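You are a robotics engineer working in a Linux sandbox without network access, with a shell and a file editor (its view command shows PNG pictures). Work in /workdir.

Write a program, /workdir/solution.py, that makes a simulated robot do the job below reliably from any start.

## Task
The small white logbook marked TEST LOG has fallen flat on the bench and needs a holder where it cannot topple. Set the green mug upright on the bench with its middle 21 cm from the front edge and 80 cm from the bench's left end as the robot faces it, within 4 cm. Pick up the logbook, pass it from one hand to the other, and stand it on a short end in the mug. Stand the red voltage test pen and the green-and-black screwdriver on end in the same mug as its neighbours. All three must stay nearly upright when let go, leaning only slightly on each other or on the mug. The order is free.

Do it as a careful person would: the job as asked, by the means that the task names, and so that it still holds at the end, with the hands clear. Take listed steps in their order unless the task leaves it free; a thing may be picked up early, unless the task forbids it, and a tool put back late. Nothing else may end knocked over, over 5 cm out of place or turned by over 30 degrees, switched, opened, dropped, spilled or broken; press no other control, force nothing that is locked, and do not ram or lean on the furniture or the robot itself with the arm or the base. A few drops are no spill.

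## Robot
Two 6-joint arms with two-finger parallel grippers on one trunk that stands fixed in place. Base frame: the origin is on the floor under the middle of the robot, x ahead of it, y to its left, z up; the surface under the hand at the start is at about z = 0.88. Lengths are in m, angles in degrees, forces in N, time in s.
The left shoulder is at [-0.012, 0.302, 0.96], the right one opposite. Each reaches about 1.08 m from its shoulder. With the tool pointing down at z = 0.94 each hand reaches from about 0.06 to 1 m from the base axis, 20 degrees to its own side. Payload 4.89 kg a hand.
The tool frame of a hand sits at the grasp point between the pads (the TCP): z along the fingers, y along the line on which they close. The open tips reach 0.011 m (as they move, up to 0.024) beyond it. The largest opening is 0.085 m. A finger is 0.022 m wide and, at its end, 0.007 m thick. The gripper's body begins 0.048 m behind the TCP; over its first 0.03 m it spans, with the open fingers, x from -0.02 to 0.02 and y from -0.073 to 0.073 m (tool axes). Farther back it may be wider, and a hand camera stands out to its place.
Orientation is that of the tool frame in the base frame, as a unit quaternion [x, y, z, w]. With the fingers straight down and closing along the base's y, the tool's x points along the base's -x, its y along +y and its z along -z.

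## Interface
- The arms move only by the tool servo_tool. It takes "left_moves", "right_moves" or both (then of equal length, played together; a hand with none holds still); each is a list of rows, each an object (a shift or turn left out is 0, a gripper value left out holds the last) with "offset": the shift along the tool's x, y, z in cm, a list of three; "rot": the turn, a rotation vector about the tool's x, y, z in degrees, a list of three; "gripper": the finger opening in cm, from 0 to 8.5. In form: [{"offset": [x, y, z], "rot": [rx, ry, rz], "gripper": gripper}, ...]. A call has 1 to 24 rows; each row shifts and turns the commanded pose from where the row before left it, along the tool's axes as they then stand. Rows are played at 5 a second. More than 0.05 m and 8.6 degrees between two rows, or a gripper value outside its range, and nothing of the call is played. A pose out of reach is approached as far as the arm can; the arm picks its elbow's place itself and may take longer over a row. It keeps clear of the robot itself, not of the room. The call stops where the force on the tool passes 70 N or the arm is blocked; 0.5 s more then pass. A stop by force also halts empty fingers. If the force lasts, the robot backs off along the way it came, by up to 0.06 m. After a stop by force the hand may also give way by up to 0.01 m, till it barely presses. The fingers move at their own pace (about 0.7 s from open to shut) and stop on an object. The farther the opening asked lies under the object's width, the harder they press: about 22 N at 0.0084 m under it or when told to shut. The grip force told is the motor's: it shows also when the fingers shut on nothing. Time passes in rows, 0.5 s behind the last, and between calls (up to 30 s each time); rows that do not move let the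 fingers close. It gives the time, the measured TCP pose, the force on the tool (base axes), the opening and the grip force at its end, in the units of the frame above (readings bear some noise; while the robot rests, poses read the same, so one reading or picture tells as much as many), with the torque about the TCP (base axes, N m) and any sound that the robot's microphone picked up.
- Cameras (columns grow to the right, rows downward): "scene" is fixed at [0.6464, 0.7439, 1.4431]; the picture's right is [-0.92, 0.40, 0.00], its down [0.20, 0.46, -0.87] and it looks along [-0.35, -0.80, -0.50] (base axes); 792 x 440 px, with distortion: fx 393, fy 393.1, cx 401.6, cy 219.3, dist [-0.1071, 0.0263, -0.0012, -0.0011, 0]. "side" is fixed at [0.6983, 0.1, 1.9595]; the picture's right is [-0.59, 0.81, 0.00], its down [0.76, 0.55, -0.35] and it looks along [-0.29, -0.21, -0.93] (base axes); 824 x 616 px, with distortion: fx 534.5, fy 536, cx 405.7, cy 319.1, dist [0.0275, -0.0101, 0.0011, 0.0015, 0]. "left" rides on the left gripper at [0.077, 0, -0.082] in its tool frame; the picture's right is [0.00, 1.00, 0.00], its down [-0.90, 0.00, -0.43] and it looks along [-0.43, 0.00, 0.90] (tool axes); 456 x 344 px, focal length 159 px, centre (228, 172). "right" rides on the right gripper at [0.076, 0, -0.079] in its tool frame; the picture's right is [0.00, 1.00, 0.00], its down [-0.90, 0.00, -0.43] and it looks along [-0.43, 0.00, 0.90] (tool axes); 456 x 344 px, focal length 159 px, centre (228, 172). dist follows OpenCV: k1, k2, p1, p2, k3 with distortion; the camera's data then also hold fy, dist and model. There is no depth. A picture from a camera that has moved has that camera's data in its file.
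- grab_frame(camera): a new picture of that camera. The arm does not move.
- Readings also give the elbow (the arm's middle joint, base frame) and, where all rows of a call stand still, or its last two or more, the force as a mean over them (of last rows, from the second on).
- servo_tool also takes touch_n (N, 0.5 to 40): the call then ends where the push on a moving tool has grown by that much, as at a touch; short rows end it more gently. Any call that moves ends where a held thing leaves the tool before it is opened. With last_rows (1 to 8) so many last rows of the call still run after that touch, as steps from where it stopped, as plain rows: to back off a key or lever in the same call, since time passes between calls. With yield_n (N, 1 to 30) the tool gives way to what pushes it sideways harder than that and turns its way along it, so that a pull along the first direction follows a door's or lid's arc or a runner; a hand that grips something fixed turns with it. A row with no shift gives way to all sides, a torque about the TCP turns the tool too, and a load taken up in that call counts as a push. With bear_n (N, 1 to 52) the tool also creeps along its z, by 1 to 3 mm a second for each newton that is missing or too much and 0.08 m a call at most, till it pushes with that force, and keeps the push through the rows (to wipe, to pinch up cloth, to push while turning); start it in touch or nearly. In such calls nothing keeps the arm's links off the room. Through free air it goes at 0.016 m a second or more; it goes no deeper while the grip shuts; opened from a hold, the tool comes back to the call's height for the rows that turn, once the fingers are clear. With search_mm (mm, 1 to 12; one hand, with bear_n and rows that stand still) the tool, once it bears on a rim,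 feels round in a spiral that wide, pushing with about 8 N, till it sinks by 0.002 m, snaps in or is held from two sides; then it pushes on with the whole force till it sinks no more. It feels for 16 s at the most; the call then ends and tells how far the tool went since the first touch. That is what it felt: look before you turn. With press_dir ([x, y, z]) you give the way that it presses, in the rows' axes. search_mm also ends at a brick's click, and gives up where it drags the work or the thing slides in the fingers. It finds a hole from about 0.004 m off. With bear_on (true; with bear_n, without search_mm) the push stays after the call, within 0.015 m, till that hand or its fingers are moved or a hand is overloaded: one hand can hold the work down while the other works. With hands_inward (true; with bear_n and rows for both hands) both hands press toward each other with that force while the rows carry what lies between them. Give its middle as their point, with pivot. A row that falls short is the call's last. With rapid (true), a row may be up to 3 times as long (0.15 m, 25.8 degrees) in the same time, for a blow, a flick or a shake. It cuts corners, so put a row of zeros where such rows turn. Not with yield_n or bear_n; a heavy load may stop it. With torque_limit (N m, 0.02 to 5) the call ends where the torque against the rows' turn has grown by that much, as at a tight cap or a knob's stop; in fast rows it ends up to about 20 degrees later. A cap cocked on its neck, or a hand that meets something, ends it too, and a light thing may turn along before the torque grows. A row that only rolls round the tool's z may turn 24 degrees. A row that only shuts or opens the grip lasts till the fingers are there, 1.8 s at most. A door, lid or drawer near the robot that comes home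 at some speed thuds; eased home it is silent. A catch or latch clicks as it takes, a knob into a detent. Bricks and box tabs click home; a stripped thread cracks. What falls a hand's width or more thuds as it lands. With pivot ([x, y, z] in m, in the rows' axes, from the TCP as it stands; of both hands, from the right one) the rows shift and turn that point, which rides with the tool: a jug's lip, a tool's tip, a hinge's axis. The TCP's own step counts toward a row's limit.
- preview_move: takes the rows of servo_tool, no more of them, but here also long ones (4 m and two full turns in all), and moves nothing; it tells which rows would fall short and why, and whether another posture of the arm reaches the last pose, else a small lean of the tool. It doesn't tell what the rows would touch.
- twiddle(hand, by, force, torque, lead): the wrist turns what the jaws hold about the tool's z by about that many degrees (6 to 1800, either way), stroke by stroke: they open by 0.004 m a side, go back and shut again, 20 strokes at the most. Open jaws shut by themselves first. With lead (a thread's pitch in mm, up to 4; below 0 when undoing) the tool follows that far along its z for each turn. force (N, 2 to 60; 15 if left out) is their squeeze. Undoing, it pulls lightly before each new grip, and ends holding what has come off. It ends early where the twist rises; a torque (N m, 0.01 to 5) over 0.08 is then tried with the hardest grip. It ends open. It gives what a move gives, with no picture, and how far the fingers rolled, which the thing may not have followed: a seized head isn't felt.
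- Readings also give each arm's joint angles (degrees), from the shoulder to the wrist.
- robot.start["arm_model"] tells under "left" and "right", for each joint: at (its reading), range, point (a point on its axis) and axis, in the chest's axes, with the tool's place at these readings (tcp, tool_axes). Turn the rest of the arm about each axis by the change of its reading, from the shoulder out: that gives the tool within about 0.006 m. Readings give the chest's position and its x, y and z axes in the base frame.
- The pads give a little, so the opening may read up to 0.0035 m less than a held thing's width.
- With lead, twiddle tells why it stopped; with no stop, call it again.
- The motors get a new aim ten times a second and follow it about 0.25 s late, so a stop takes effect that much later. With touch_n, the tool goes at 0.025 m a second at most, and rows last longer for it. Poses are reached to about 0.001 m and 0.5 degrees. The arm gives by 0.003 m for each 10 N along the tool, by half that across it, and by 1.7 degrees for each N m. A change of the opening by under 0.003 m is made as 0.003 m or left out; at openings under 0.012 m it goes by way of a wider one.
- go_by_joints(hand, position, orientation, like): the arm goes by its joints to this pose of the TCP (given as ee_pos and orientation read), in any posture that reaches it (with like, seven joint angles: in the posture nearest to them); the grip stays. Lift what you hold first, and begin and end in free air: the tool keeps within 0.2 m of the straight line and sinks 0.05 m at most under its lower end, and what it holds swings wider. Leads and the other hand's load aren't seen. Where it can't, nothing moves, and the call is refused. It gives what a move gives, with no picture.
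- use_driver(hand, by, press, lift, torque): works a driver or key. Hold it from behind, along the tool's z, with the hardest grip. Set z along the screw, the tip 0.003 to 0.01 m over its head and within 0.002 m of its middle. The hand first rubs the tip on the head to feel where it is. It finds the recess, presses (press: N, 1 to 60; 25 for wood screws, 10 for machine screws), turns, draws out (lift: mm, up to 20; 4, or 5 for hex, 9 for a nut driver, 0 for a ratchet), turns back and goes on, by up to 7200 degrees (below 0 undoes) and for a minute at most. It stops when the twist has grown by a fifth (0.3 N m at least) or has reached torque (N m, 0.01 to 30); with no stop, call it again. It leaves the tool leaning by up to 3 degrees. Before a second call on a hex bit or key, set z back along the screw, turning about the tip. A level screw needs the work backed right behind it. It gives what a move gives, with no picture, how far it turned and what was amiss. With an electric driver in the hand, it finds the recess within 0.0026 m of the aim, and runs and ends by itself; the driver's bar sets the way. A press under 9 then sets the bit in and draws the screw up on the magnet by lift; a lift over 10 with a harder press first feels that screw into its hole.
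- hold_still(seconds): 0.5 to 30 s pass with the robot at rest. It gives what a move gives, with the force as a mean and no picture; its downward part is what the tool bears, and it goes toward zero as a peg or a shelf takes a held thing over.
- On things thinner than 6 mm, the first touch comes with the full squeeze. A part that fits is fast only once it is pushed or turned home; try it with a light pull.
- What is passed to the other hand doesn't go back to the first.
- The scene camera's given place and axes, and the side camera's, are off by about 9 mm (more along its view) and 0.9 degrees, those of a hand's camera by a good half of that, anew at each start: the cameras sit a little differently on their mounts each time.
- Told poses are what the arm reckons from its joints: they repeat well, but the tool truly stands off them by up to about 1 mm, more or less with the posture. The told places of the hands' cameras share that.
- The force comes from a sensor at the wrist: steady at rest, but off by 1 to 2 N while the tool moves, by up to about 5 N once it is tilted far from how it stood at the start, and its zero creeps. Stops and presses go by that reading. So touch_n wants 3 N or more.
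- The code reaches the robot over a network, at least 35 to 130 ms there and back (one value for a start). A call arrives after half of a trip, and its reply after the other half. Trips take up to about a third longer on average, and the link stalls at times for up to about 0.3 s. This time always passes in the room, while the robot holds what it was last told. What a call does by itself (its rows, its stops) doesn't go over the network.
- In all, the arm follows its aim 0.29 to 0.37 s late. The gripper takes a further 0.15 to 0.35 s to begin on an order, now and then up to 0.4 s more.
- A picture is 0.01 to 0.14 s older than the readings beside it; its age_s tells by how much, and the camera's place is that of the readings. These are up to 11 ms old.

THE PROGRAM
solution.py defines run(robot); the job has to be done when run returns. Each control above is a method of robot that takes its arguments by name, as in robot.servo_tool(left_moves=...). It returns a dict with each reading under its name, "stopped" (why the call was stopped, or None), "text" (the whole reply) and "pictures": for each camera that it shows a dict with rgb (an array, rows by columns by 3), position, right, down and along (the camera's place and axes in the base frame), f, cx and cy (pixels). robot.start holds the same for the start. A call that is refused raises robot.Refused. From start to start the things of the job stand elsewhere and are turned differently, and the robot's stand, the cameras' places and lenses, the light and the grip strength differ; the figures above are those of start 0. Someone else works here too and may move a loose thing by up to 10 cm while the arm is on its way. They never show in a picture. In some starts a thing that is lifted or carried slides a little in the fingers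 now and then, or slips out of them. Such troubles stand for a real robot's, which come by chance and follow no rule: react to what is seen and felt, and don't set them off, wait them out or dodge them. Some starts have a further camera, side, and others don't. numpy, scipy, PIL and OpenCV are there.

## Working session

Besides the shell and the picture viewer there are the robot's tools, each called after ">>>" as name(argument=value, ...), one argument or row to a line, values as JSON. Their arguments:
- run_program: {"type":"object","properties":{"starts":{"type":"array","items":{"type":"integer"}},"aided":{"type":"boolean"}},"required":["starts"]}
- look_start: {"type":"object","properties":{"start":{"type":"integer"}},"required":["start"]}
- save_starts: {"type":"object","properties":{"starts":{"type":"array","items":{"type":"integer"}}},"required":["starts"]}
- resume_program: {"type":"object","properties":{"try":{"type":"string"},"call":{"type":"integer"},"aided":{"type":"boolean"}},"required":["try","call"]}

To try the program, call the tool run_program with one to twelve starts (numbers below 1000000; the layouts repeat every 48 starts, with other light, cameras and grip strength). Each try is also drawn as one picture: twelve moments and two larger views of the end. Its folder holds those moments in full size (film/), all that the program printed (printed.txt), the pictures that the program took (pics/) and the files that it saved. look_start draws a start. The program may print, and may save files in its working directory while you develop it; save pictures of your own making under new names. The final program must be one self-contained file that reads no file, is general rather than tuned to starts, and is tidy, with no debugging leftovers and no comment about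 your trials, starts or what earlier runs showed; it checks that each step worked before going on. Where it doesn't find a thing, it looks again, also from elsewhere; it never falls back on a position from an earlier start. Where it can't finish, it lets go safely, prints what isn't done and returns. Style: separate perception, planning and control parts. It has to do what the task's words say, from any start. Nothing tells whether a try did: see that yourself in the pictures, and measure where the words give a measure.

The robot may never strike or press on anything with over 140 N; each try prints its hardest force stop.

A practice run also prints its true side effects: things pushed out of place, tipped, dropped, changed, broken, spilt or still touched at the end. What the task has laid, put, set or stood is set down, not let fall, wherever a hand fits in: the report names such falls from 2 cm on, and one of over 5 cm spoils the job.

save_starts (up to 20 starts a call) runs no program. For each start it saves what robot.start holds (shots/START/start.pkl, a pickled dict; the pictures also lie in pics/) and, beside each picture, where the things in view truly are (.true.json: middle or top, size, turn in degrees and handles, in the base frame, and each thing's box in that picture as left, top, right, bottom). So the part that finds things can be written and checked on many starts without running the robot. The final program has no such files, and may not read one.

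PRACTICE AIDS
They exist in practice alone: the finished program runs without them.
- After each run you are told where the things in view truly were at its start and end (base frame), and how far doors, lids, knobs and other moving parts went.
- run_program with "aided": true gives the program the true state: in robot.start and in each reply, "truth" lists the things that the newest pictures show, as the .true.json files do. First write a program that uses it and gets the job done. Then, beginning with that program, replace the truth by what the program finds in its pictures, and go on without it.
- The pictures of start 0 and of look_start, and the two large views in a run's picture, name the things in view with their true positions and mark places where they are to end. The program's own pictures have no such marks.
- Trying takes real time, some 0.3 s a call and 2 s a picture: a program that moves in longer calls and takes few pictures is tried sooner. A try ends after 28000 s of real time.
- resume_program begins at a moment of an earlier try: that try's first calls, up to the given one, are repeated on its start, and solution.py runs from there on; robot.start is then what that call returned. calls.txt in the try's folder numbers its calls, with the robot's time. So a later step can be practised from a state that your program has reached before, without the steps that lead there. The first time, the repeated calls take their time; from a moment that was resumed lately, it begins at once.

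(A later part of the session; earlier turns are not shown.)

>>> run_program(
  starts=[0,1],
  aided=true,
)

```text
start 0: the program ran to its end; ended at 238 s after 118 calls; force stops 0; side effects: none; picture: runs/007_start0/film.png
truly, at the start (base frame, m): mug middle [0.441, -0.455, 0.927], turned -38.0 degrees; repair bench top top [0.73, -0.05, 0.88], turned -90.0 degrees; fire test logbook middle [0.45, 0.212, 0.886], turned 81.0 degrees; voltage test pen middle [0.579, 0.325, 0.888], turned 164.0 degrees; cross screwdriver middle [0.443, -0.239, 0.895], turned 26.0 degrees; amber bulb middle [0.73, -0.53, 0.938], turned 90.0 degrees; sleeved wire splice middle [0.725, -0.37, 0.883], turned 85.0 degrees; cable lug middle [0.7, -0.164, 0.886], turned 99.0 degrees; sleeved wire splice middle [0.77, -0.38, 0.883], turned 94.0 degrees; daylight bulb middle [0.73, -0.61, 0.938], turned 90.0 degrees; cable lug middle [0.745, -0.152, 0.886], turned 92.0 degrees; shrinker lid middle [0.901, -0.343, 0.966], turned to -0.0 degrees (shut 0.0, open 100.0); crimping lever middle [0.933, -0.174, 1.143], turned to -0.0 degrees (shut 0.0, open 75.0); sleeve shrinker dial middle [0.888, -0.46, 0.95], turned to 0.0 degrees (shut 0.0, open 120.0); dead battery tub middle [0.647, -0.665, 0.918], turned 90.0 degrees; cable lug middle [0.79, -0.14, 0.886], turned 85.0 degrees
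truly, at the end (base frame, m): mug middle [0.576, 0.04, 0.927], turned -44.0 degrees; repair bench top top [0.73, -0.05, 0.88], turned -90.0 degrees; fire test logbook middle [0.585, -0.285, 0.886], turned 90.0 degrees; voltage test pen middle [0.579, 0.325, 0.888], turned 164.0 degrees; cross screwdriver middle [0.443, -0.239, 0.895], turned 26.0 degrees; penlight cell middle [0.5, 0.61, 0.886], turned 170.0 degrees; guest room remote middle [0.54, 0.68, 0.892], turned -90.0 degrees; guest room smoke alarm test key middle [0.685, 0.55, 0.911], slid to -0.0 (shut 0.0, open 0.003); amber bulb middle [0.73, -0.53, 0.938], turned 90.0 degrees; voltage test pen switch middle [0.626, 0.311, 0.899], turned to -20.0 degrees (shut -20.0, open 20.0); dead battery tub middle [0.647, -0.665, 0.918], turned 90.0 degrees; daylight bulb middle [0.73, -0.61, 0.938], turned 90.0 degrees; smoke alarm battery bay spring contact middle [0.732, 0.525, 0.921], slid to -0.0 (shut 0.0, open 0.006)
truly, parts that move: shrinker lid turns from 0 (shut) to 100 (open) degrees: -0 at the start, -0 to -0 on the way, -0 at the end; crimping lever turns from 0 (shut) to 75 (open) degrees: -0 at the start, -0 to -0 on the way, -0 at the end; sleeve shrinker dial turns from 0 (shut) to 120 (open) degrees: 0 at the start, 0 to 0 on the way, 0 at the end; remote battery bay spring contact slides from 0 (shut) to 8 (open) mm: -0 at the start, -0 to -0 on the way, -0 at the end; guest room smoke alarm test key slides from 0 (shut) to 3 (open) mm: -0 at the start, -0 to -0 on the way, -0 at the end; smoke alarm battery bay spring contact slides from 0 (shut) to 6 (open) mm: -0 at the start, -0 to -0 on the way, -0 at the end; guest room remote power key slides from 0 (shut) to 3 (open) mm: -0 at the start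, -0 to -0 on the way, -0 at the end; remote tester switch turns from -20 (shut) to 20 (open) degrees: -20 at the start, -20 to -20 on the way, -20 at the end
Setback: the logbook is not seen in the hand as it should be.
Setback: the logbook is no longer where it was.
Setback: the logbook is no longer where it was.
Setback: the logbook is no longer where it was.
Setback: the logbook is no longer where it was.
Not done: too many setbacks.
calls 118 time 237.6

start 1: the program ran to its end; ended at 331 s after 157 calls; force stops 0; side effects: none; picture: runs/007_start1/film.png
truly, at the start (base frame, m): mug middle [0.503, -0.262, 0.927], turned -175.0 degrees; repair bench top top [0.78, -0.05, 0.88], turned -90.0 degrees; fire test logbook middle [0.584, 0.335, 0.886], turned 59.0 degrees; voltage test pen middle [0.781, 0.253, 0.888], turned 60.0 degrees; cross screwdriver middle [0.441, 0.066, 0.895], turned 114.0 degrees; voltage test pen switch middle [0.756, 0.209, 0.899], turned to -20.0 degrees (shut -20.0, open 20.0); cartridge fuse middle [0.74, 0.134, 0.89], turned 78.0 degrees; cartridge fuse middle [0.75, 0.034, 0.89], turned 98.0 degrees
truly, at the end (base frame, m): mug middle [0.596, 0.049, 0.927], turned -172.0 degrees; repair bench top top [0.78, -0.05, 0.88], turned -90.0 degrees; fire test logbook middle [0.622, 0.051, 0.957], turned 12.0 degrees; voltage test pen middle [0.607, 0.072, 0.955], turned -93.0 degrees; cross screwdriver middle [0.598, 0.042, 0.988], turned 178.0 degrees; penlight cell middle [0.55, 0.61, 0.886], turned 170.0 degrees; remote battery bay spring contact middle [0.566, 0.68, 0.908], slid to -0.0 (shut 0.0, open 0.008); guest room remote middle [0.59, 0.68, 0.892], turned -90.0 degrees
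truly, parts that move: voltage test pen switch turns from -20 (shut) to 20 (open) degrees: -20 at the start, -20 to -19.8 on the way, -19.8 at the end; remote battery bay spring contact slides from 0 (shut) to 8 (open) mm: -0 at the start, -0 to -0 on the way, -0 at the end; guest room remote power key slides from 0 (shut) to 3 (open) mm: -0 at the start, -0 to -0 on the way, -0 at the end; guest room smoke alarm test key slides from 0 (shut) to 3 (open) mm: -0 at the start, -0 to -0 on the way, -0 at the end; remote tester switch turns from -20 (shut) to 20 (open) degrees: -20 at the start, -20 to -20 on the way, -20 at the end; smoke alarm battery bay spring contact slides from 0 (shut) to 6 (open) mm: -0 at the start, -0 to -0 on the way, -0 at the end; guest room hair dryer reset key slides from 0 (shut) to 3 (open) mm: -0 at the start, -0 to -0 on the way, -0 at the end; hair dryer fan turns from 0 (shut) to 360 (open) degrees: 0 at the start, 0 to 0 on the way, 0 at the end
Setback: the test pen had to be moved first.
calls 157 time 330.9
```

```bash
cd /workdir; sed -n '40,$p' runs/007_start1/trace.txt | grep -v grab_frame | cut -c1-190 | sed 's/stopped in row/row/; s/the force on the tool changed.*/TOUCH/'; echo; grep -v "^[0-9]" runs/007_start0/trace.txt | cut -c1-160
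```

```text
     calibrate_mount [0.1, -1.1, 3.4, -0.4, -0.2, -0.1] cpu 0.5
     find mug err [-1.1, -0.2] true tilt 0 yaw -175.0 age 0 cpu 0.3
     find logbook err [0.8, -0.4, -0.2] true tilt 0 yaw 59.0 age 0 cpu 0.8
     find test pen err [0.3, 0.2, 0.2] true tilt 0 yaw 60.0 age 0 cpu 0.7
     find screwdriver err [2.0, -2.1, 0.3] true tilt 0 yaw 114.0 age 0 cpu 1.8
39 t72 R travel<take<place_mug [0.518, -0.224, 1.042] w32.5 F[0.4, 0.2, 0.1] 
     find mug err [-1.1, 0.5] true tilt 0 yaw -175.0 age 0 cpu 0.1
41 t73 R move<take<place_mug [0.518, -0.224, 1.042] w32.5 F[0.5, 0.3, 0.1] 
42 t77 R feel<take<place_mug [0.518, -0.224, 0.972] w32.5 F[0.1, 0.2, 0.6] 
     find mug err [-0.4, -1.2] true tilt 0 yaw -175.0 age 0 cpu 0.1
44 t79 R move<take<place_mug [0.517, -0.223, 1.042] w32.5 F[0.4, 0.0, 0.0] 
45 t81 R travel<take<place_mug [0.496, -0.306, 1.042] w32.5 F[0.5, 0.5, 0.1] 
     find mug err [-0.5, -0.8] true tilt 0 yaw -175.0 age 0 cpu 0.1
47 t83 R move<take<place_mug [0.496, -0.305, 1.042] w32.5 F[0.3, 0.0, -0.1] 
48 t86 R feel<take<place_mug [0.496, -0.305, 0.972] w32.5 F[0.9, 0.0, 0.4] 
     find mug err [-1.5, 0.3] true tilt 0 yaw -175.0 age 0 cpu 0.1
50 t88 R close_on<take<place_mug [0.496, -0.305, 0.972] w6.5 F[1.0, -0.2, 0.7] 
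51 t90 R move<take<place_mug [0.496, -0.305, 0.992] w6.5 F[-0.2, 0.3, -3.3] 
52 t93 R travel<put_down<set_mug_down [0.613, 0.087, 0.991] w6.5 F[-0.3, -0.4, -2.9] 
53 t97 R feel<put_down<set_mug_down [0.612, 0.086, 0.973] w6.5 F[0.0, -0.1, -2.6] row 13 (right hand): TOUCH
54 t98 R open<put_down<set_mug_down [0.612, 0.086, 0.973] w30.7 F[-0.1, -0.1, 0.1] 
55 t100 R move<put_down<set_mug_down [0.612, 0.086, 1.044] w30.7 F[0.3, -0.3, 0.0] 
56 t102 R views_from<place_mug [0.636, -0.09, 1.051] w84.8 F[-0.2, 0.4, -0.5] 
     find mug err [-2.1, -2.0] true tilt 0 yaw -172.0 age 0 cpu 0.1
58 t106 R travel<park<take [0.421, -0.48, 1.239] w84.8 F[0.4, 0.4, -0.4] 
59 t110 L travel<take<stand [0.611, 0.38, 0.973] w85.3 F[3.6, -0.1, 0.5] 
     find logbook err [-0.0, -0.8, -0.7] true tilt 0 yaw 59.0 age 0 cpu 0.1
61 t111 L move<take<stand [0.612, 0.38, 0.973] w85.3 F[3.7, -0.3, 0.5] 
62 t115 L feel<take<stand [0.611, 0.38, 0.904] w85.3 F[4.1, -0.4, 0.3] 
     find logbook err [0.3, -0.9, -0.4] true tilt 0 yaw 59.0 age 0 cpu 0.1
64 t118 L close_on<take<stand [0.612, 0.38, 0.904] w60.1 F[3.8, -0.6, 0.1] 
65 t119 L move<take<stand [0.612, 0.38, 0.953] w60.1 F[4.3, 0.0, -1.1] 
66 t121 L travel<hand_over<stand [0.522, 0.303, 0.954] w60.1 F[2.3, 0.3, -2.0] 
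67 t126 R travel<hand_over<stand [0.521, 0.141, 1.005] w84.8 F[0.3, -0.7, -0.4] 
     fit_held logbook sup 0.86 lean 91.3 change [0.0, -0.8, 0.8] [0.4, 1.2, -0.0] err [-0.0, -0.6, -1.3] true tilt 0 yaw 90.0 age 0 cpu 0.0
70 t128 R move<hand_over<stand [0.523, 0.169, 0.977] w84.8 F[0.5, -1.1, 0.1] 
71 t131 R feel<hand_over<stand [0.523, 0.197, 0.948] w84.8 F[0.5, -0.6, 0.1] 
72 t133 R close_on<hand_over<stand [0.522, 0.197, 0.948] w60.1 F[-1.6, -2.6, 1.7] 
73 t134 L open<hand_over<stand [0.521, 0.303, 0.954] w84.8 F[2.6, 0.0, -1.2] 
74 t136 L move<hand_over<stand [0.521, 0.36, 1.01] w84.8 F[2.3, -0.1, -1.1] 
75 t141 R travel<stand_in_mug<stand [0.531, 0.05, 1.123] w60.1 F[0.9, -0.5, -0.5] 
76 t146 L travel<watch_mug<stand_in_mug [0.571, 0.232, 1.049] w84.8 F[0.3, 0.3, -2.1] 
77 t149 L travel<watch_mug<stand_in_mug [0.588, 0.19, 1.06] w84.8 F[2.2, -0.4, -1.4] 
     fit_held logbook sup 0.57 lean 0.9 change [0.2, 0.6, 1.6] [-0.3, 0.9, -0.4] err [1.4, -0.6, -1.9] true tilt 89 yaw 166.0 age 0 cpu 0.2
     measure_mug sup 0.77 err [-1.1, -1.9] true tilt 0 yaw -172.0 age 0
80 t151 R move<lower_into_mug<stand_in_mug [0.54, 0.051, 1.113] w60.1 F[1.4, -1.0, -0.3] 
81 t155 R feel<lower_into_mug<stand_in_mug [0.6, 0.05, 1.112] w60.1 F[0.9, -0.4, -0.4] 
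82 t159 R feel<lower_into_mug<stand_in_mug [0.6, 0.051, 1.085] w60.1 F[0.4, -0.7, -0.3] 
83 t163 R feel<lower_into_mug<stand_in_mug [0.601, 0.051, 1.023] w60.1 F[0.8, -0.5, -0.4] 
84 t165 R feel<lower_into_mug<stand_in_mug [0.6, 0.052, 1.009] w60.1 F[1.1, -0.5, 1.0] row 10 (right hand): TOUCH
85 t167 R feel<lower_into_mug<stand_in_mug [0.601, 0.051, 1.014] w60.1 F[0.3, -0.7, -0.5] 
86 t169 R feel<lower_into_mug<stand_in_mug [0.61, 0.051, 1.014] w60.1 F[0.4, 0.8, 0.2] 
87 t171 R feel<lower_into_mug<stand_in_mug [0.61, 0.05, 1.009] w60.1 F[0.7, -0.2, 1.2] row 7 (right hand): TOUCH
88 t173 R open<stand_in_mug<stand [0.61, 0.05, 1.009] w84.0 F[0.7, -0.6, 0.3] 
89 t175 R feel<stand_in_mug<stand [0.585, 0.05, 1.034] w84.0 F[1.1, -0.5, 0.3] 
90 t177 R move<stand_in_mug<stand [0.553, 0.051, 1.065] w84.0 F[1.2, -0.5, 0.1] 
     measure_mug sup 0.73 err [-0.2, -1.0] true tilt 0 yaw -172.0 age 0
     fit_standing logbook sup 0.61 lean 0.4 err [0.9, 0.6, -1.9] true tilt 90 yaw 15.0 age 0 cpu 0.0
93 t182 R travel<park<take [0.419, -0.48, 1.241] w84.0 F[-0.1, 0.0, 0.0] 
94 t187 L travel<take<move_aside [0.772, 0.243, 0.979] w46.0 F[0.0, -0.7, 0.8] 
95 t189 L travel<take<move_aside [0.776, 0.244, 0.977] w46.0 F[0.9, 0.5, -0.2] 
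     find test pen err [0.5, 0.5, -0.1] true tilt 0 yaw 60.0 age 0 cpu 0.1
97 t190 L move<take<move_aside [0.777, 0.244, 0.977] w46.0 F[0.7, 0.3, -0.3] 
98 t194 L feel<take<move_aside [0.777, 0.244, 0.907] w46.0 F[1.5, 0.0, 0.3] 
     find test pen err [0.8, 0.6, 0.2] true tilt 0 yaw 60.0 age 0 cpu 0.1
100 t197 L close_on<take<move_aside [0.777, 0.244, 0.906] w20.0 F[1.2, 0.2, 0.4] 
101 t198 L move<take<move_aside [0.776, 0.245, 0.956] w20.0 F[0.9, 0.8, -1.0] 
102 t201 L travel<put_down<lay_aside [0.579, 0.241, 0.927] w20.0 F[1.0, 0.2, -0.4] 
103 t205 L feel<put_down<lay_aside [0.578, 0.242, 0.906] w20.0 F[1.0, 0.1, 0.2] row 14 (left hand): TOUCH
104 t206 L open<put_down<lay_aside [0.578, 0.242, 0.906] w43.9 F[0.9, 0.3, -0.2] 
105 t208 L move<put_down<lay_aside [0.578, 0.242, 0.976] w43.9 F[1.3, 0.3, -0.2] 
   Setback: the test pen had to be moved first.
106 t213 L travel<park<recover [0.421, 0.48, 1.241] w85.3 F[0.4, -0.1, 0.0] 
107 t216 L travel<take<stand [0.609, 0.203, 0.98] w46.3 F[1.4, 0.6, 1.4] 
     find test pen err [-0.3, 0.3, -0.1] true tilt 0 yaw 131.0 age 0 cpu 0.1
109 t218 L move<take<stand [0.61, 0.205, 0.976] w46.3 F[1.4, 0.5, 1.1] 
110 t222 L feel<take<stand [0.61, 0.205, 0.908] w46.3 F[1.3, 0.5, 1.8] 
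     find test pen err [-0.5, 0.4, -0.0] true tilt 0 yaw 131.0 age 0 cpu 0.1
112 t224 L close_on<take<stand [0.61, 0.205, 0.908] w20.0 F[1.4, 0.3, 1.7] 
113 t225 L move<take<stand [0.61, 0.204, 0.958] w20.0 F[1.4, 0.6, 0.2] 
114 t230 L travel<stand_in_mug<stand [0.525, 0.06, 1.127] w20.0 F[-2.8, 0.3, -2.8] 
115 t234 R travel<watch_mug<stand_in_mug [0.59, -0.089, 1.06] w84.0 F[0.8, -1.1, 0.1] 
     fit_held test pen sup 0.79 lean 0.4 change [-0.1, -0.0, -1.8] [0.1, -0.4, 0.0] err [0.0, -0.4, 2.2] true tilt 90 yaw 117.0 age 0 cpu 0.0
     measure_mug sup 0.66 err [-0.5, -0.4] true tilt 0 yaw -172.0 age 0
118 t236 L move<lower_into_mug<stand_in_mug [0.536, 0.061, 1.114] w20.0 F[-2.7, -0.2, -2.8] 
119 t239 L feel<lower_into_mug<stand_in_mug [0.585, 0.061, 1.112] w20.0 F[-2.8, -0.7, -3.1] 
120 t243 L feel<lower_into_mug<stand_in_mug [0.586, 0.061, 1.085] w20.0 F[-2.4, -0.2, -3.1] 
121 t247 L feel<lower_into_mug<stand_in_mug [0.586, 0.062, 1.024] w20.0 F[-2.3, -0.5, -2.3] 
122 t249 L feel<lower_into_mug<stand_in_mug [0.586, 0.061, 1.014] w20.0 F[-2.0, -0.3, -1.5] row 9 (left hand): TOUCH
123 t251 L feel<lower_into_mug<stand_in_mug [0.586, 0.06, 1.019] w20.0 F[-3.3, 0.2, -4.1] 
124 t255 L feel<lower_into_mug<stand_in_mug [0.593, 0.077, 1.018] w20.0 F[-2.3, -0.3, -3.0] 
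125 t257 L feel<lower_into_mug<stand_in_mug [0.593, 0.077, 1.014] w20.0 F[-2.4, -1.1, -1.5] row 6 (left hand): TOUCH
126 t258 L open<stand_in_mug<stand [0.593, 0.077, 1.014] w34.1 F[-2.4, -0.9, -2.6] 
127 t261 L feel<stand_in_mug<stand [0.569, 0.079, 1.04] w34.1 F[-2.1, -0.7, -3.2] 
128 t263 L move<stand_in_mug<stand [0.538, 0.082, 1.073] w34.1 F[-2.3, 1.1, -2.1] 
     measure_mug sup 0.68 err [-0.5, -0.9] true tilt 0 yaw -172.0 age 0
     fit_standing logbook sup 0.48 lean 0.3 err [1.0, 1.3, -0.7] true tilt 88 yaw 180.0 age 0 cpu 0.5
     fit_standing test pen sup 0.95 lean 5.7 err [-0.6, 0.5, 1.0] true tilt 88 yaw -106.0 age 0 cpu 0.0
131 t268 R travel<park<take [0.42, -0.48, 1.24] w84.0 F[0.1, -0.1, -0.1] 
132 t273 L travel<take<stand [0.43, 0.094, 0.977] w30.7 F[1.5, -0.9, -1.9] 
     find screwdriver err [1.6, -1.2, 0.9] true tilt 0 yaw 114.0 age 0 cpu 0.3
134 t275 L move<take<stand [0.429, 0.096, 0.978] w30.7 F[1.2, -0.8, -2.1] 
135 t279 L feel<take<stand [0.429, 0.096, 0.907] w30.7 F[0.5, -0.3, -2.2] 
     find screwdriver err [1.0, -0.9, 1.5] true tilt 0 yaw 114.0 age 0 cpu 0.3
137 t282 L close_on<take<stand [0.429, 0.096, 0.907] w6.0 F[0.5, -0.6, -2.4] 
138 t283 L move<take<stand [0.429, 0.096, 0.958] w6.0 F[1.4, -0.6, -2.1] 
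139 t289 L travel<stand_in_mug<stand [0.532, 0.043, 1.136] w6.0 F[-3.1, -0.4, -3.9] 
140 t293 R travel<watch_mug<stand_in_mug [0.589, -0.089, 1.061] w84.0 F[0.4, -1.0, -0.7] 
     fit_held screwdriver sup 0.60 lean 2.7 change [2.3, 0.2, 1.8] [-0.0, 2.7, 0.0] err [2.0, 0.1, -2.8] true tilt 90 yaw 44.0 age 0 cpu 0.4
     measure_mug sup 0.73 err [-0.5, -0.3] true tilt 0 yaw -172.0 age 0
143 t295 L move<lower_into_mug<stand_in_mug [0.539, 0.043, 1.126] w6.0 F[-2.8, 0.1, -3.8] 
144 t298 L feel<lower_into_mug<stand_in_mug [0.586, 0.043, 1.124] w6.0 F[-2.5, 0.6, -3.4] 
145 t302 L feel<lower_into_mug<stand_in_mug [0.585, 0.043, 1.097] w6.0 F[-2.7, -0.1, -3.3] 
146 t306 L feel<lower_into_mug<stand_in_mug [0.584, 0.043, 1.036] w6.0 F[-3.0, 0.1, -3.3] 
147 t309 L feel<lower_into_mug<stand_in_mug [0.584, 0.043, 1.021] w6.0 F[-1.6, 0.7, -2.7] row 11 (left hand): TOUCH
148 t310 L feel<lower_into_mug<stand_in_mug [0.585, 0.043, 1.026] w6.0 F[-2.3, 0.9, -4.1] 
149 t314 L feel<lower_into_mug<stand_in_mug [0.589, 0.032, 1.026] w6.0 F[-2.8, -0.3, -3.5] 
150 t316 L feel<lower_into_mug<stand_in_mug [0.589, 0.032, 1.021] w6.0 F[-3.0, 0.0, -2.4] row 6 (left hand): TOUCH
151 t318 L open<stand_in_mug<stand [0.589, 0.032, 1.021] w29.9 F[-3.0, -0.2, -3.3] 
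152 t320 L feel<stand_in_mug<stand [0.563, 0.03, 1.045] w29.9 F[-3.2, 0.4, -2.9] 
153 t322 L move<stand_in_mug<stand [0.531, 0.028, 1.076] w29.9 F[-3.0, 0.0, -2.9] 
     measure_mug sup 0.61 err [-0.7, -0.5] true tilt 0 yaw -172.0 age 0
     fit_standing logbook sup 0.39 lean 0.7 err [0.3, -0.7, -0.3] true tilt 90 yaw 12.0 age 0 cpu 0.4
     fit_standing test pen sup 0.76 lean 6.4 err [4.7, 0.7, 0.1] true tilt 90 yaw -93.0 age 0 cpu 0.0
     fit_standing screwdriver sup 0.58 lean 1.6 err [2.9, 2.0, -1.5] true tilt 93 yaw 178.0 age 0 cpu 0.4
156 t327 L travel<park<recover [0.42, 0.48, 1.238] w85.3 F[0.9, 0.0, 0.3] 
157 t331 R travel<park<recover [0.419, -0.479, 1.24] w84.0 F[0.0, 0.3, -0.3] 

     calibrate_mount [-4.2, -0.1, -0.4, 0.3, 0.2, -0.1] cpu 0.5
     calibrate_mount [-0.8, 2.2, -7.9, -0.5, 0.1, 0.4] cpu 0.3
     find mug err [3.9, -0.8] true tilt 0 yaw -38.0 age 0 cpu 0.3
     find logbook err [-0.9, -0.7, -0.4] true tilt 0 yaw 81.0 age 0 cpu 0.8
     find test pen err [-0.7, 0.5, -0.2] true tilt 0 yaw 164.0 age 0 cpu 0.8
     find screwdriver err [0.1, 1.1, -0.3] true tilt 0 yaw 26.0 age 0 cpu 1.9
     find mug err [4.6, -1.0] true tilt 0 yaw -38.0 age 0 cpu 0.1
     find mug err [3.6, -1.7] true tilt 0 yaw -38.0 age 0 cpu 0.1
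     find mug err [0.9, -4.4] true tilt 0 yaw -44.0 age 0 cpu 0.1
     find logbook err [0.3, 0.0, -0.2] true tilt 0 yaw 81.0 age 0 cpu 0.1
     find logbook err [0.3, 0.0, 0.2] true tilt 0 yaw 81.0 age 0 cpu 0.1
     fit_held logbook sup 0.72 lean 92.0 change [1.2, -0.1, 1.0] [0.4, 2.0, 0.0] err [-0.1, 0.0, -1.4] true tilt 0 yaw 90.0 age 0 cpu 0.1
     fit_held logbook sup 0.35 lean 5.1 change [-13.9, 0.0, -0.5] [-0.1, -5.4, -0.1] err [6.7, -1.1, 0.2] true tilt 88 yaw 165.0 age 0 cpu 0.3
   Setback: the logbook is not seen in the hand as it should be.
     find logbook None cpu 0.1
   Setback: the logbook is no longer where it was.
     find logbook None cpu 0.2
     find logbook err [1.4, -0.9, -0.3] true tilt 0 yaw 90.0 age 0 cpu 0.2
     find logbook None cpu 0.1
   Setback: the logbook is no longer where it was.
     find logbook err [-262.6, 432.8, 0.0] true tilt 0 yaw 90.0 age 0 cpu 0.2
     find logbook None cpu 0.1
   Setback: the logbook is no longer where it was.
     find logbook None cpu 0.2
     find logbook err [1.2, -1.2, -0.3] true tilt 0 yaw 90.0 age 0 cpu 0.2
     find logbook err [0.9, 3.0, -0.4] true tilt 0 yaw 90.0 age 0 cpu 0.1
     find logbook None cpu 0.1
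   Setback: the logbook is no longer where it was.
   Not done: too many setbacks.
```

View /workdir/runs/007_start1/film.png

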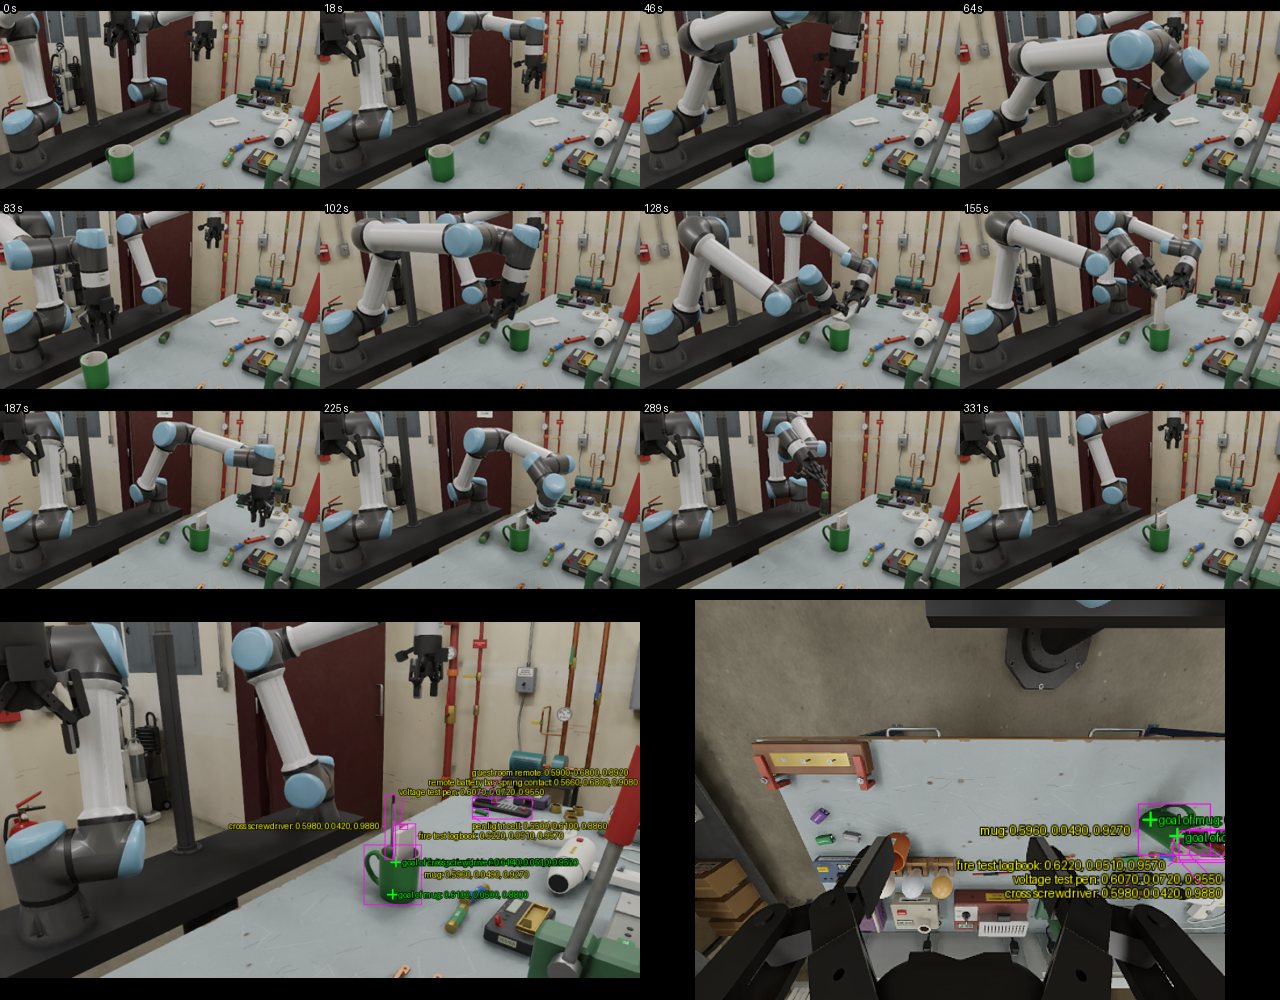

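```bash
cd /workdir && ls && wc -l src/* dev/* 2>/dev/null; cat build.sh; cat src/a_head.py
```

```text
build.sh
dev
dev_list.py
dev_mont.py
pics
runs
shots
solution.py
src
start0
v
    230 src/a_head.py
    543 src/b_perception.py
    263 src/c_planning.py
    112 src/d_control.py
    390 src/e_job.py
  46389 dev/clutter.npy
     54 dev/common.py
     26 dev/e1.py
     67 dev/e2.py
     18 dev/e3.py
     31 dev/explib.py
     71 dev/fake.py
     10 dev/t1.py
     75 dev/t_cal.py
     76 dev/t_cal2.py
     28 dev/t_col.py
     23 dev/t_dim.py
     21 dev/t_find.py
     13 dev/t_noise.py
     29 dev/t_ortho.py
     61 dev/wrap.py
  48530 total
#!/bin/sh
# build.sh dev|final
cd /workdir
if [ "$1" = final ]; then cat src/*.py > solution.py; else cat src/*.py dev/wrap.py > solution.py; fi
python3 -c "import ast;ast.parse(open('solution.py').read())" && wc -l solution.py
"""Stand the logbook, the test pen and the screwdriver in the green mug.

The mug is carried to its place by the rim. Each long thing is taken near its
top with the fingers slanted by 45 degrees, so that a quarter turn of the wrist
stands it on end. The logbook changes hands on its way and goes against the back
wall of the mug; the pen and the screwdriver go into the two corners before it.

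Parts: shapes and geometry, perception, planning, control, the job.
Lengths are in metres, angles in degrees, poses are 4 x 4 matrices in the base frame.
"""
import functools
import itertools
from dataclasses import dataclass

import cv2
import numpy as np
from scipy.optimize import least_squares
from scipy.spatial import ConvexHull, cKDTree
from scipy.spatial.distance import cdist
from scipy.spatial.transform import Rotation

BENCH_Z = 0.88
GOAL_FROM_FRONT = 0.21
GOAL_FROM_LEFT = 0.80
UP = np.array([0.0, 0.0, 1.0])
SIDES = {"left": 1.0, "right": -1.0}


class Setback(Exception):
    """A step did not work out; it may be tried again."""


class Dropped(Setback):
    """The held thing has left the fingers."""


# =============================================================================
# Geometry and shapes
# =============================================================================

def heading(yaw):
    return np.array([np.cos(np.radians(yaw)), np.sin(np.radians(yaw)), 0.0])


def wrapped(angle):
    return (angle + 180.0) % 360.0 - 180.0


def turn(vector):
    """Rotation matrix of a rotation vector in degrees."""
    return Rotation.from_rotvec(vector, degrees=True).as_matrix()


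def turn_vector(rotation):
    return Rotation.from_matrix(rotation).as_rotvec(degrees=True)


def axes(yaw, pitch=0.0):
    """Axes with z down and x along the heading, then z pitched up toward the heading."""
    ahead = heading(yaw)
    cos, sin = np.cos(np.radians(pitch)), np.sin(np.radians(pitch))
    x, z = cos * ahead + sin * UP, sin * ahead - cos * UP
    return np.column_stack([x, np.cross(z, x), z])


def pose(position=(0.0, 0.0, 0.0), rotation=None):
    result = np.eye(4)
    result[:3, 3] = position
    if rotation is not None:
        result[:3, :3] = rotation
    return result


def apply(frame, points):
    return np.asarray(points) @ frame[:3, :3].T + frame[:3, 3]


def shifted(frame, shift):
    return pose(frame[:3, 3] + shift, frame[:3, :3])


def yaw_of(frame):
    """The yaw of `axes`, read from the y axis."""
    return np.degrees(np.arctan2(frame[0, 1], -frame[1, 1]))


def lean_of(frame):
    """How far a thing is from standing on its foot."""
    return np.degrees(np.arccos(np.clip(-frame[2, 2], -1.0, 1.0)))


def ring(radius, height, count=24):
    angles = np.linspace(0.0, 2.0 * np.pi, count, endpoint=False)
    return np.column_stack([radius * np.cos(angles), radius * np.sin(angles), np.full(count, -height)])


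def lathed(*profile, count=24):
    """Corners of a round body, from (height, radius) pairs."""
    return np.vstack([ring(radius, height, count) for height, radius in profile])


def block(thickness, width, low, high, bevel):
    """Corners of a box with bevelled edges."""
    half = np.array([thickness, width, high - low]) / 2.0
    signs = np.array(list(itertools.product((-1.0, 1.0), repeat=3)))
    corners = np.vstack([signs * (half - bevel * (1.0 - face)) for face in np.eye(3)])
    return corners - [0.0, 0.0, (low + high) / 2.0]


def box(x_span, y_span, z_span):
    return np.array(list(itertools.product(x_span, y_span, z_span)))


class Part:
    """A convex piece of a thing. One without a paint is not looked for in pictures."""

    def __init__(self, paint, corners):
        self.paint = paint
        self.corners = corners
        self.planes = np.unique(ConvexHull(corners).equations.round(7), axis=0)

    def filling(self, step):
        """Points spread through the piece."""
        spans = zip(self.corners.min(axis=0), self.corners.max(axis=0))
        points = box(*(np.linspace(low, high, int((high - low) / step) + 2) for low, high in spans))
        return points[(points @ self.planes[:, :3].T + self.planes[:, 3]).max(axis=1) < step / 4.0]


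@dataclass(frozen=True, eq=False)
class Shape:
    """A thing's own frame sits in its foot, with z pointing out of the foot.

    Standing, its axes are axes(yaw); lying, they are axes(yaw, 90). Heights count from the foot.
    """
    name: str
    parts: tuple
    length: float = 0.0
    width: float = 0.0
    thickness: float = 0.0
    balance: float = 0.0       # height at which it is carried level
    hold: float = 0.0          # height at which it is held to be stood up
    hold_width: float = 0.0
    marks: tuple = ()          # (paint, from, to, width) of the patches seen on it as it lies

    def points(self):
        return np.vstack([part.filling(0.011) for part in self.parts])

    def point(self, frame, height):
        return apply(frame, [0.0, 0.0, -height])

    def middle(self, frame):
        return self.point(frame, self.length / 2.0)

    def lying(self, middle, yaw, lift=0.0):
        level = np.array([middle[0], middle[1], BENCH_Z + self.thickness / 2.0 + lift])
        return pose(level + self.length / 2.0 * heading(yaw), axes(yaw, 90.0))


MUG_RADIUS = 0.039
MUG_WALL = 0.0045
MUG_HEIGHT = 0.095
MUG_FLOOR = 0.007
MUG_HANDLE = np.array([[0.046, 0.0, -0.081], [0.057, 0.0, -0.079], [0.067, 0.0, -0.070], [0.072, 0.0, -0.056],
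                       [0.068, 0.0, -0.041], [0.058, 0.0, -0.031], [0.046, 0.0, -0.026]])

MUG = Shape("mug", (
    Part("green", lathed((0.0, 0.034), (0.002, 0.037), (0.007, MUG_RADIUS), (0.089, MUG_RADIUS), count=40)),
    Part(None, lathed((0.0895, 0.0405), (0.092, 0.0405))),
    Part("lining", lathed((0.0938, 0.0376), (MUG_HEIGHT, 0.0376), count=40)),
    Part(None, np.vstack([MUG_HANDLE + [0.004, side, 0.0] for side in (-0.006, 0.006)])),
), length=MUG_HEIGHT, width=2.0 * MUG_RADIUS, thickness=2.0 * MUG_RADIUS, hold_width=0.006)

LOGBOOK = Shape("logbook", (
    Part("pale", block(0.012, 0.060, 0.0, 0.140, 0.0005)),
), length=0.140, width=0.060, thickness=0.012, balance=0.070, hold=0.117, hold_width=0.060,
    marks=(("pale", 0.003, 0.137, 0.054),))

PEN = Shape("test pen", (
    Part("red", block(0.016, 0.020, 0.030, 0.135, 0.002)),
    Part(None, lathed((0.0, 0.0045), (0.030, 0.0045), count=8)),
), length=0.135, width=0.020, thickness=0.016, balance=0.078, hold=0.117, hold_width=0.020,
    marks=(("red", 0.032, 0.133, 0.016),))

SCREWDRIVER = Shape("screwdriver", (
    Part("green", lathed((0.0, 0.005), (0.002, 0.0095), (0.006, 0.013), (0.012, 0.015), (0.017, 0.0153))),
    Part("dark", lathed((0.017, 0.0153), (0.052, 0.0155), (0.066, 0.0143), (0.079, 0.0118))),
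    Part("green", lathed((0.079, 0.0115), (0.096, 0.012), (0.101, 0.010), (0.104, 0.006))),
    Part(None, lathed((0.104, 0.003), (0.204, 0.003), count=8)),
), length=0.204, width=0.031, thickness=0.031, balance=0.058, hold=0.126, hold_width=0.006,
    marks=(("green", 0.002, 0.016, 0.020), ("dark", 0.020, 0.076, 0.022), ("green", 0.082, 0.102, 0.018)))

LONG_THINGS = (LOGBOOK, PEN, SCREWDRIVER)

FULL_OPENING = 0.085
FINGER_HALF_WIDTH = 0.011
CAMERA_PLACE = np.array([0.077, 0.0, -0.081])


def mug_pose(place, handle_yaw):
    return pose([place[0], place[1], BENCH_Z], axes(handle_yaw))


def reversed_end(shape, frame):
    """The pose with the same painted outline and the other end as the foot."""
    ends = np.concatenate([part.corners[:, 2] for part in shape.parts if part.paint])
    middle = pose([0.0, 0.0, (ends.min() + ends.max()) / 2.0])
    return frame @ middle @ pose(rotation=turn([180.0, 0.0, 0.0])) @ np.linalg.inv(middle)


def tip_reach(opening):
    """How far the fingertips stand beyond the TCP; they swing on links as they open."""
    return np.sqrt(0.0575 ** 2 - (opening / 2.0 - 0.0055) ** 2) - 0.0326


@functools.cache
def gripper(millimetres):
    """The hand's shape in its tool frame at an opening."""
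    inner, tip = millimetres / 2000.0, tip_reach(millimetres / 1000.0)
    pad, link = (-FINGER_HALF_WIDTH, FINGER_HALF_WIDTH), (-0.0195, 0.0195)
    finger = np.vstack([box(pad, (inner, inner + 0.007), [tip]), box(pad, (inner, inner + 0.019), [tip - 0.038])])
    knuckle = np.vstack([box(link, (inner + 0.004, inner + 0.028), [tip - 0.040]),
                         box(link, (0.008, max(0.064, inner + 0.03)), [-0.085])])
    palm = np.vstack([box((-0.02, 0.02), (-0.03, 0.03), [-0.050]), lathed((0.075, 0.039), (0.142, 0.040), count=12)])
    camera = np.vstack([CAMERA_PLACE + box((-0.018, 0.022), (-0.025, 0.025), (-0.035, 0.004)),
                        box([0.03], (-0.02, 0.02), [-0.14])])
    pieces = [corners * [1.0, side, 1.0] for corners in (finger, knuckle) for side in (-1.0, 1.0)] + [palm, camera]
    return Shape("gripper", tuple(Part(None, corners) for corners in pieces))
```

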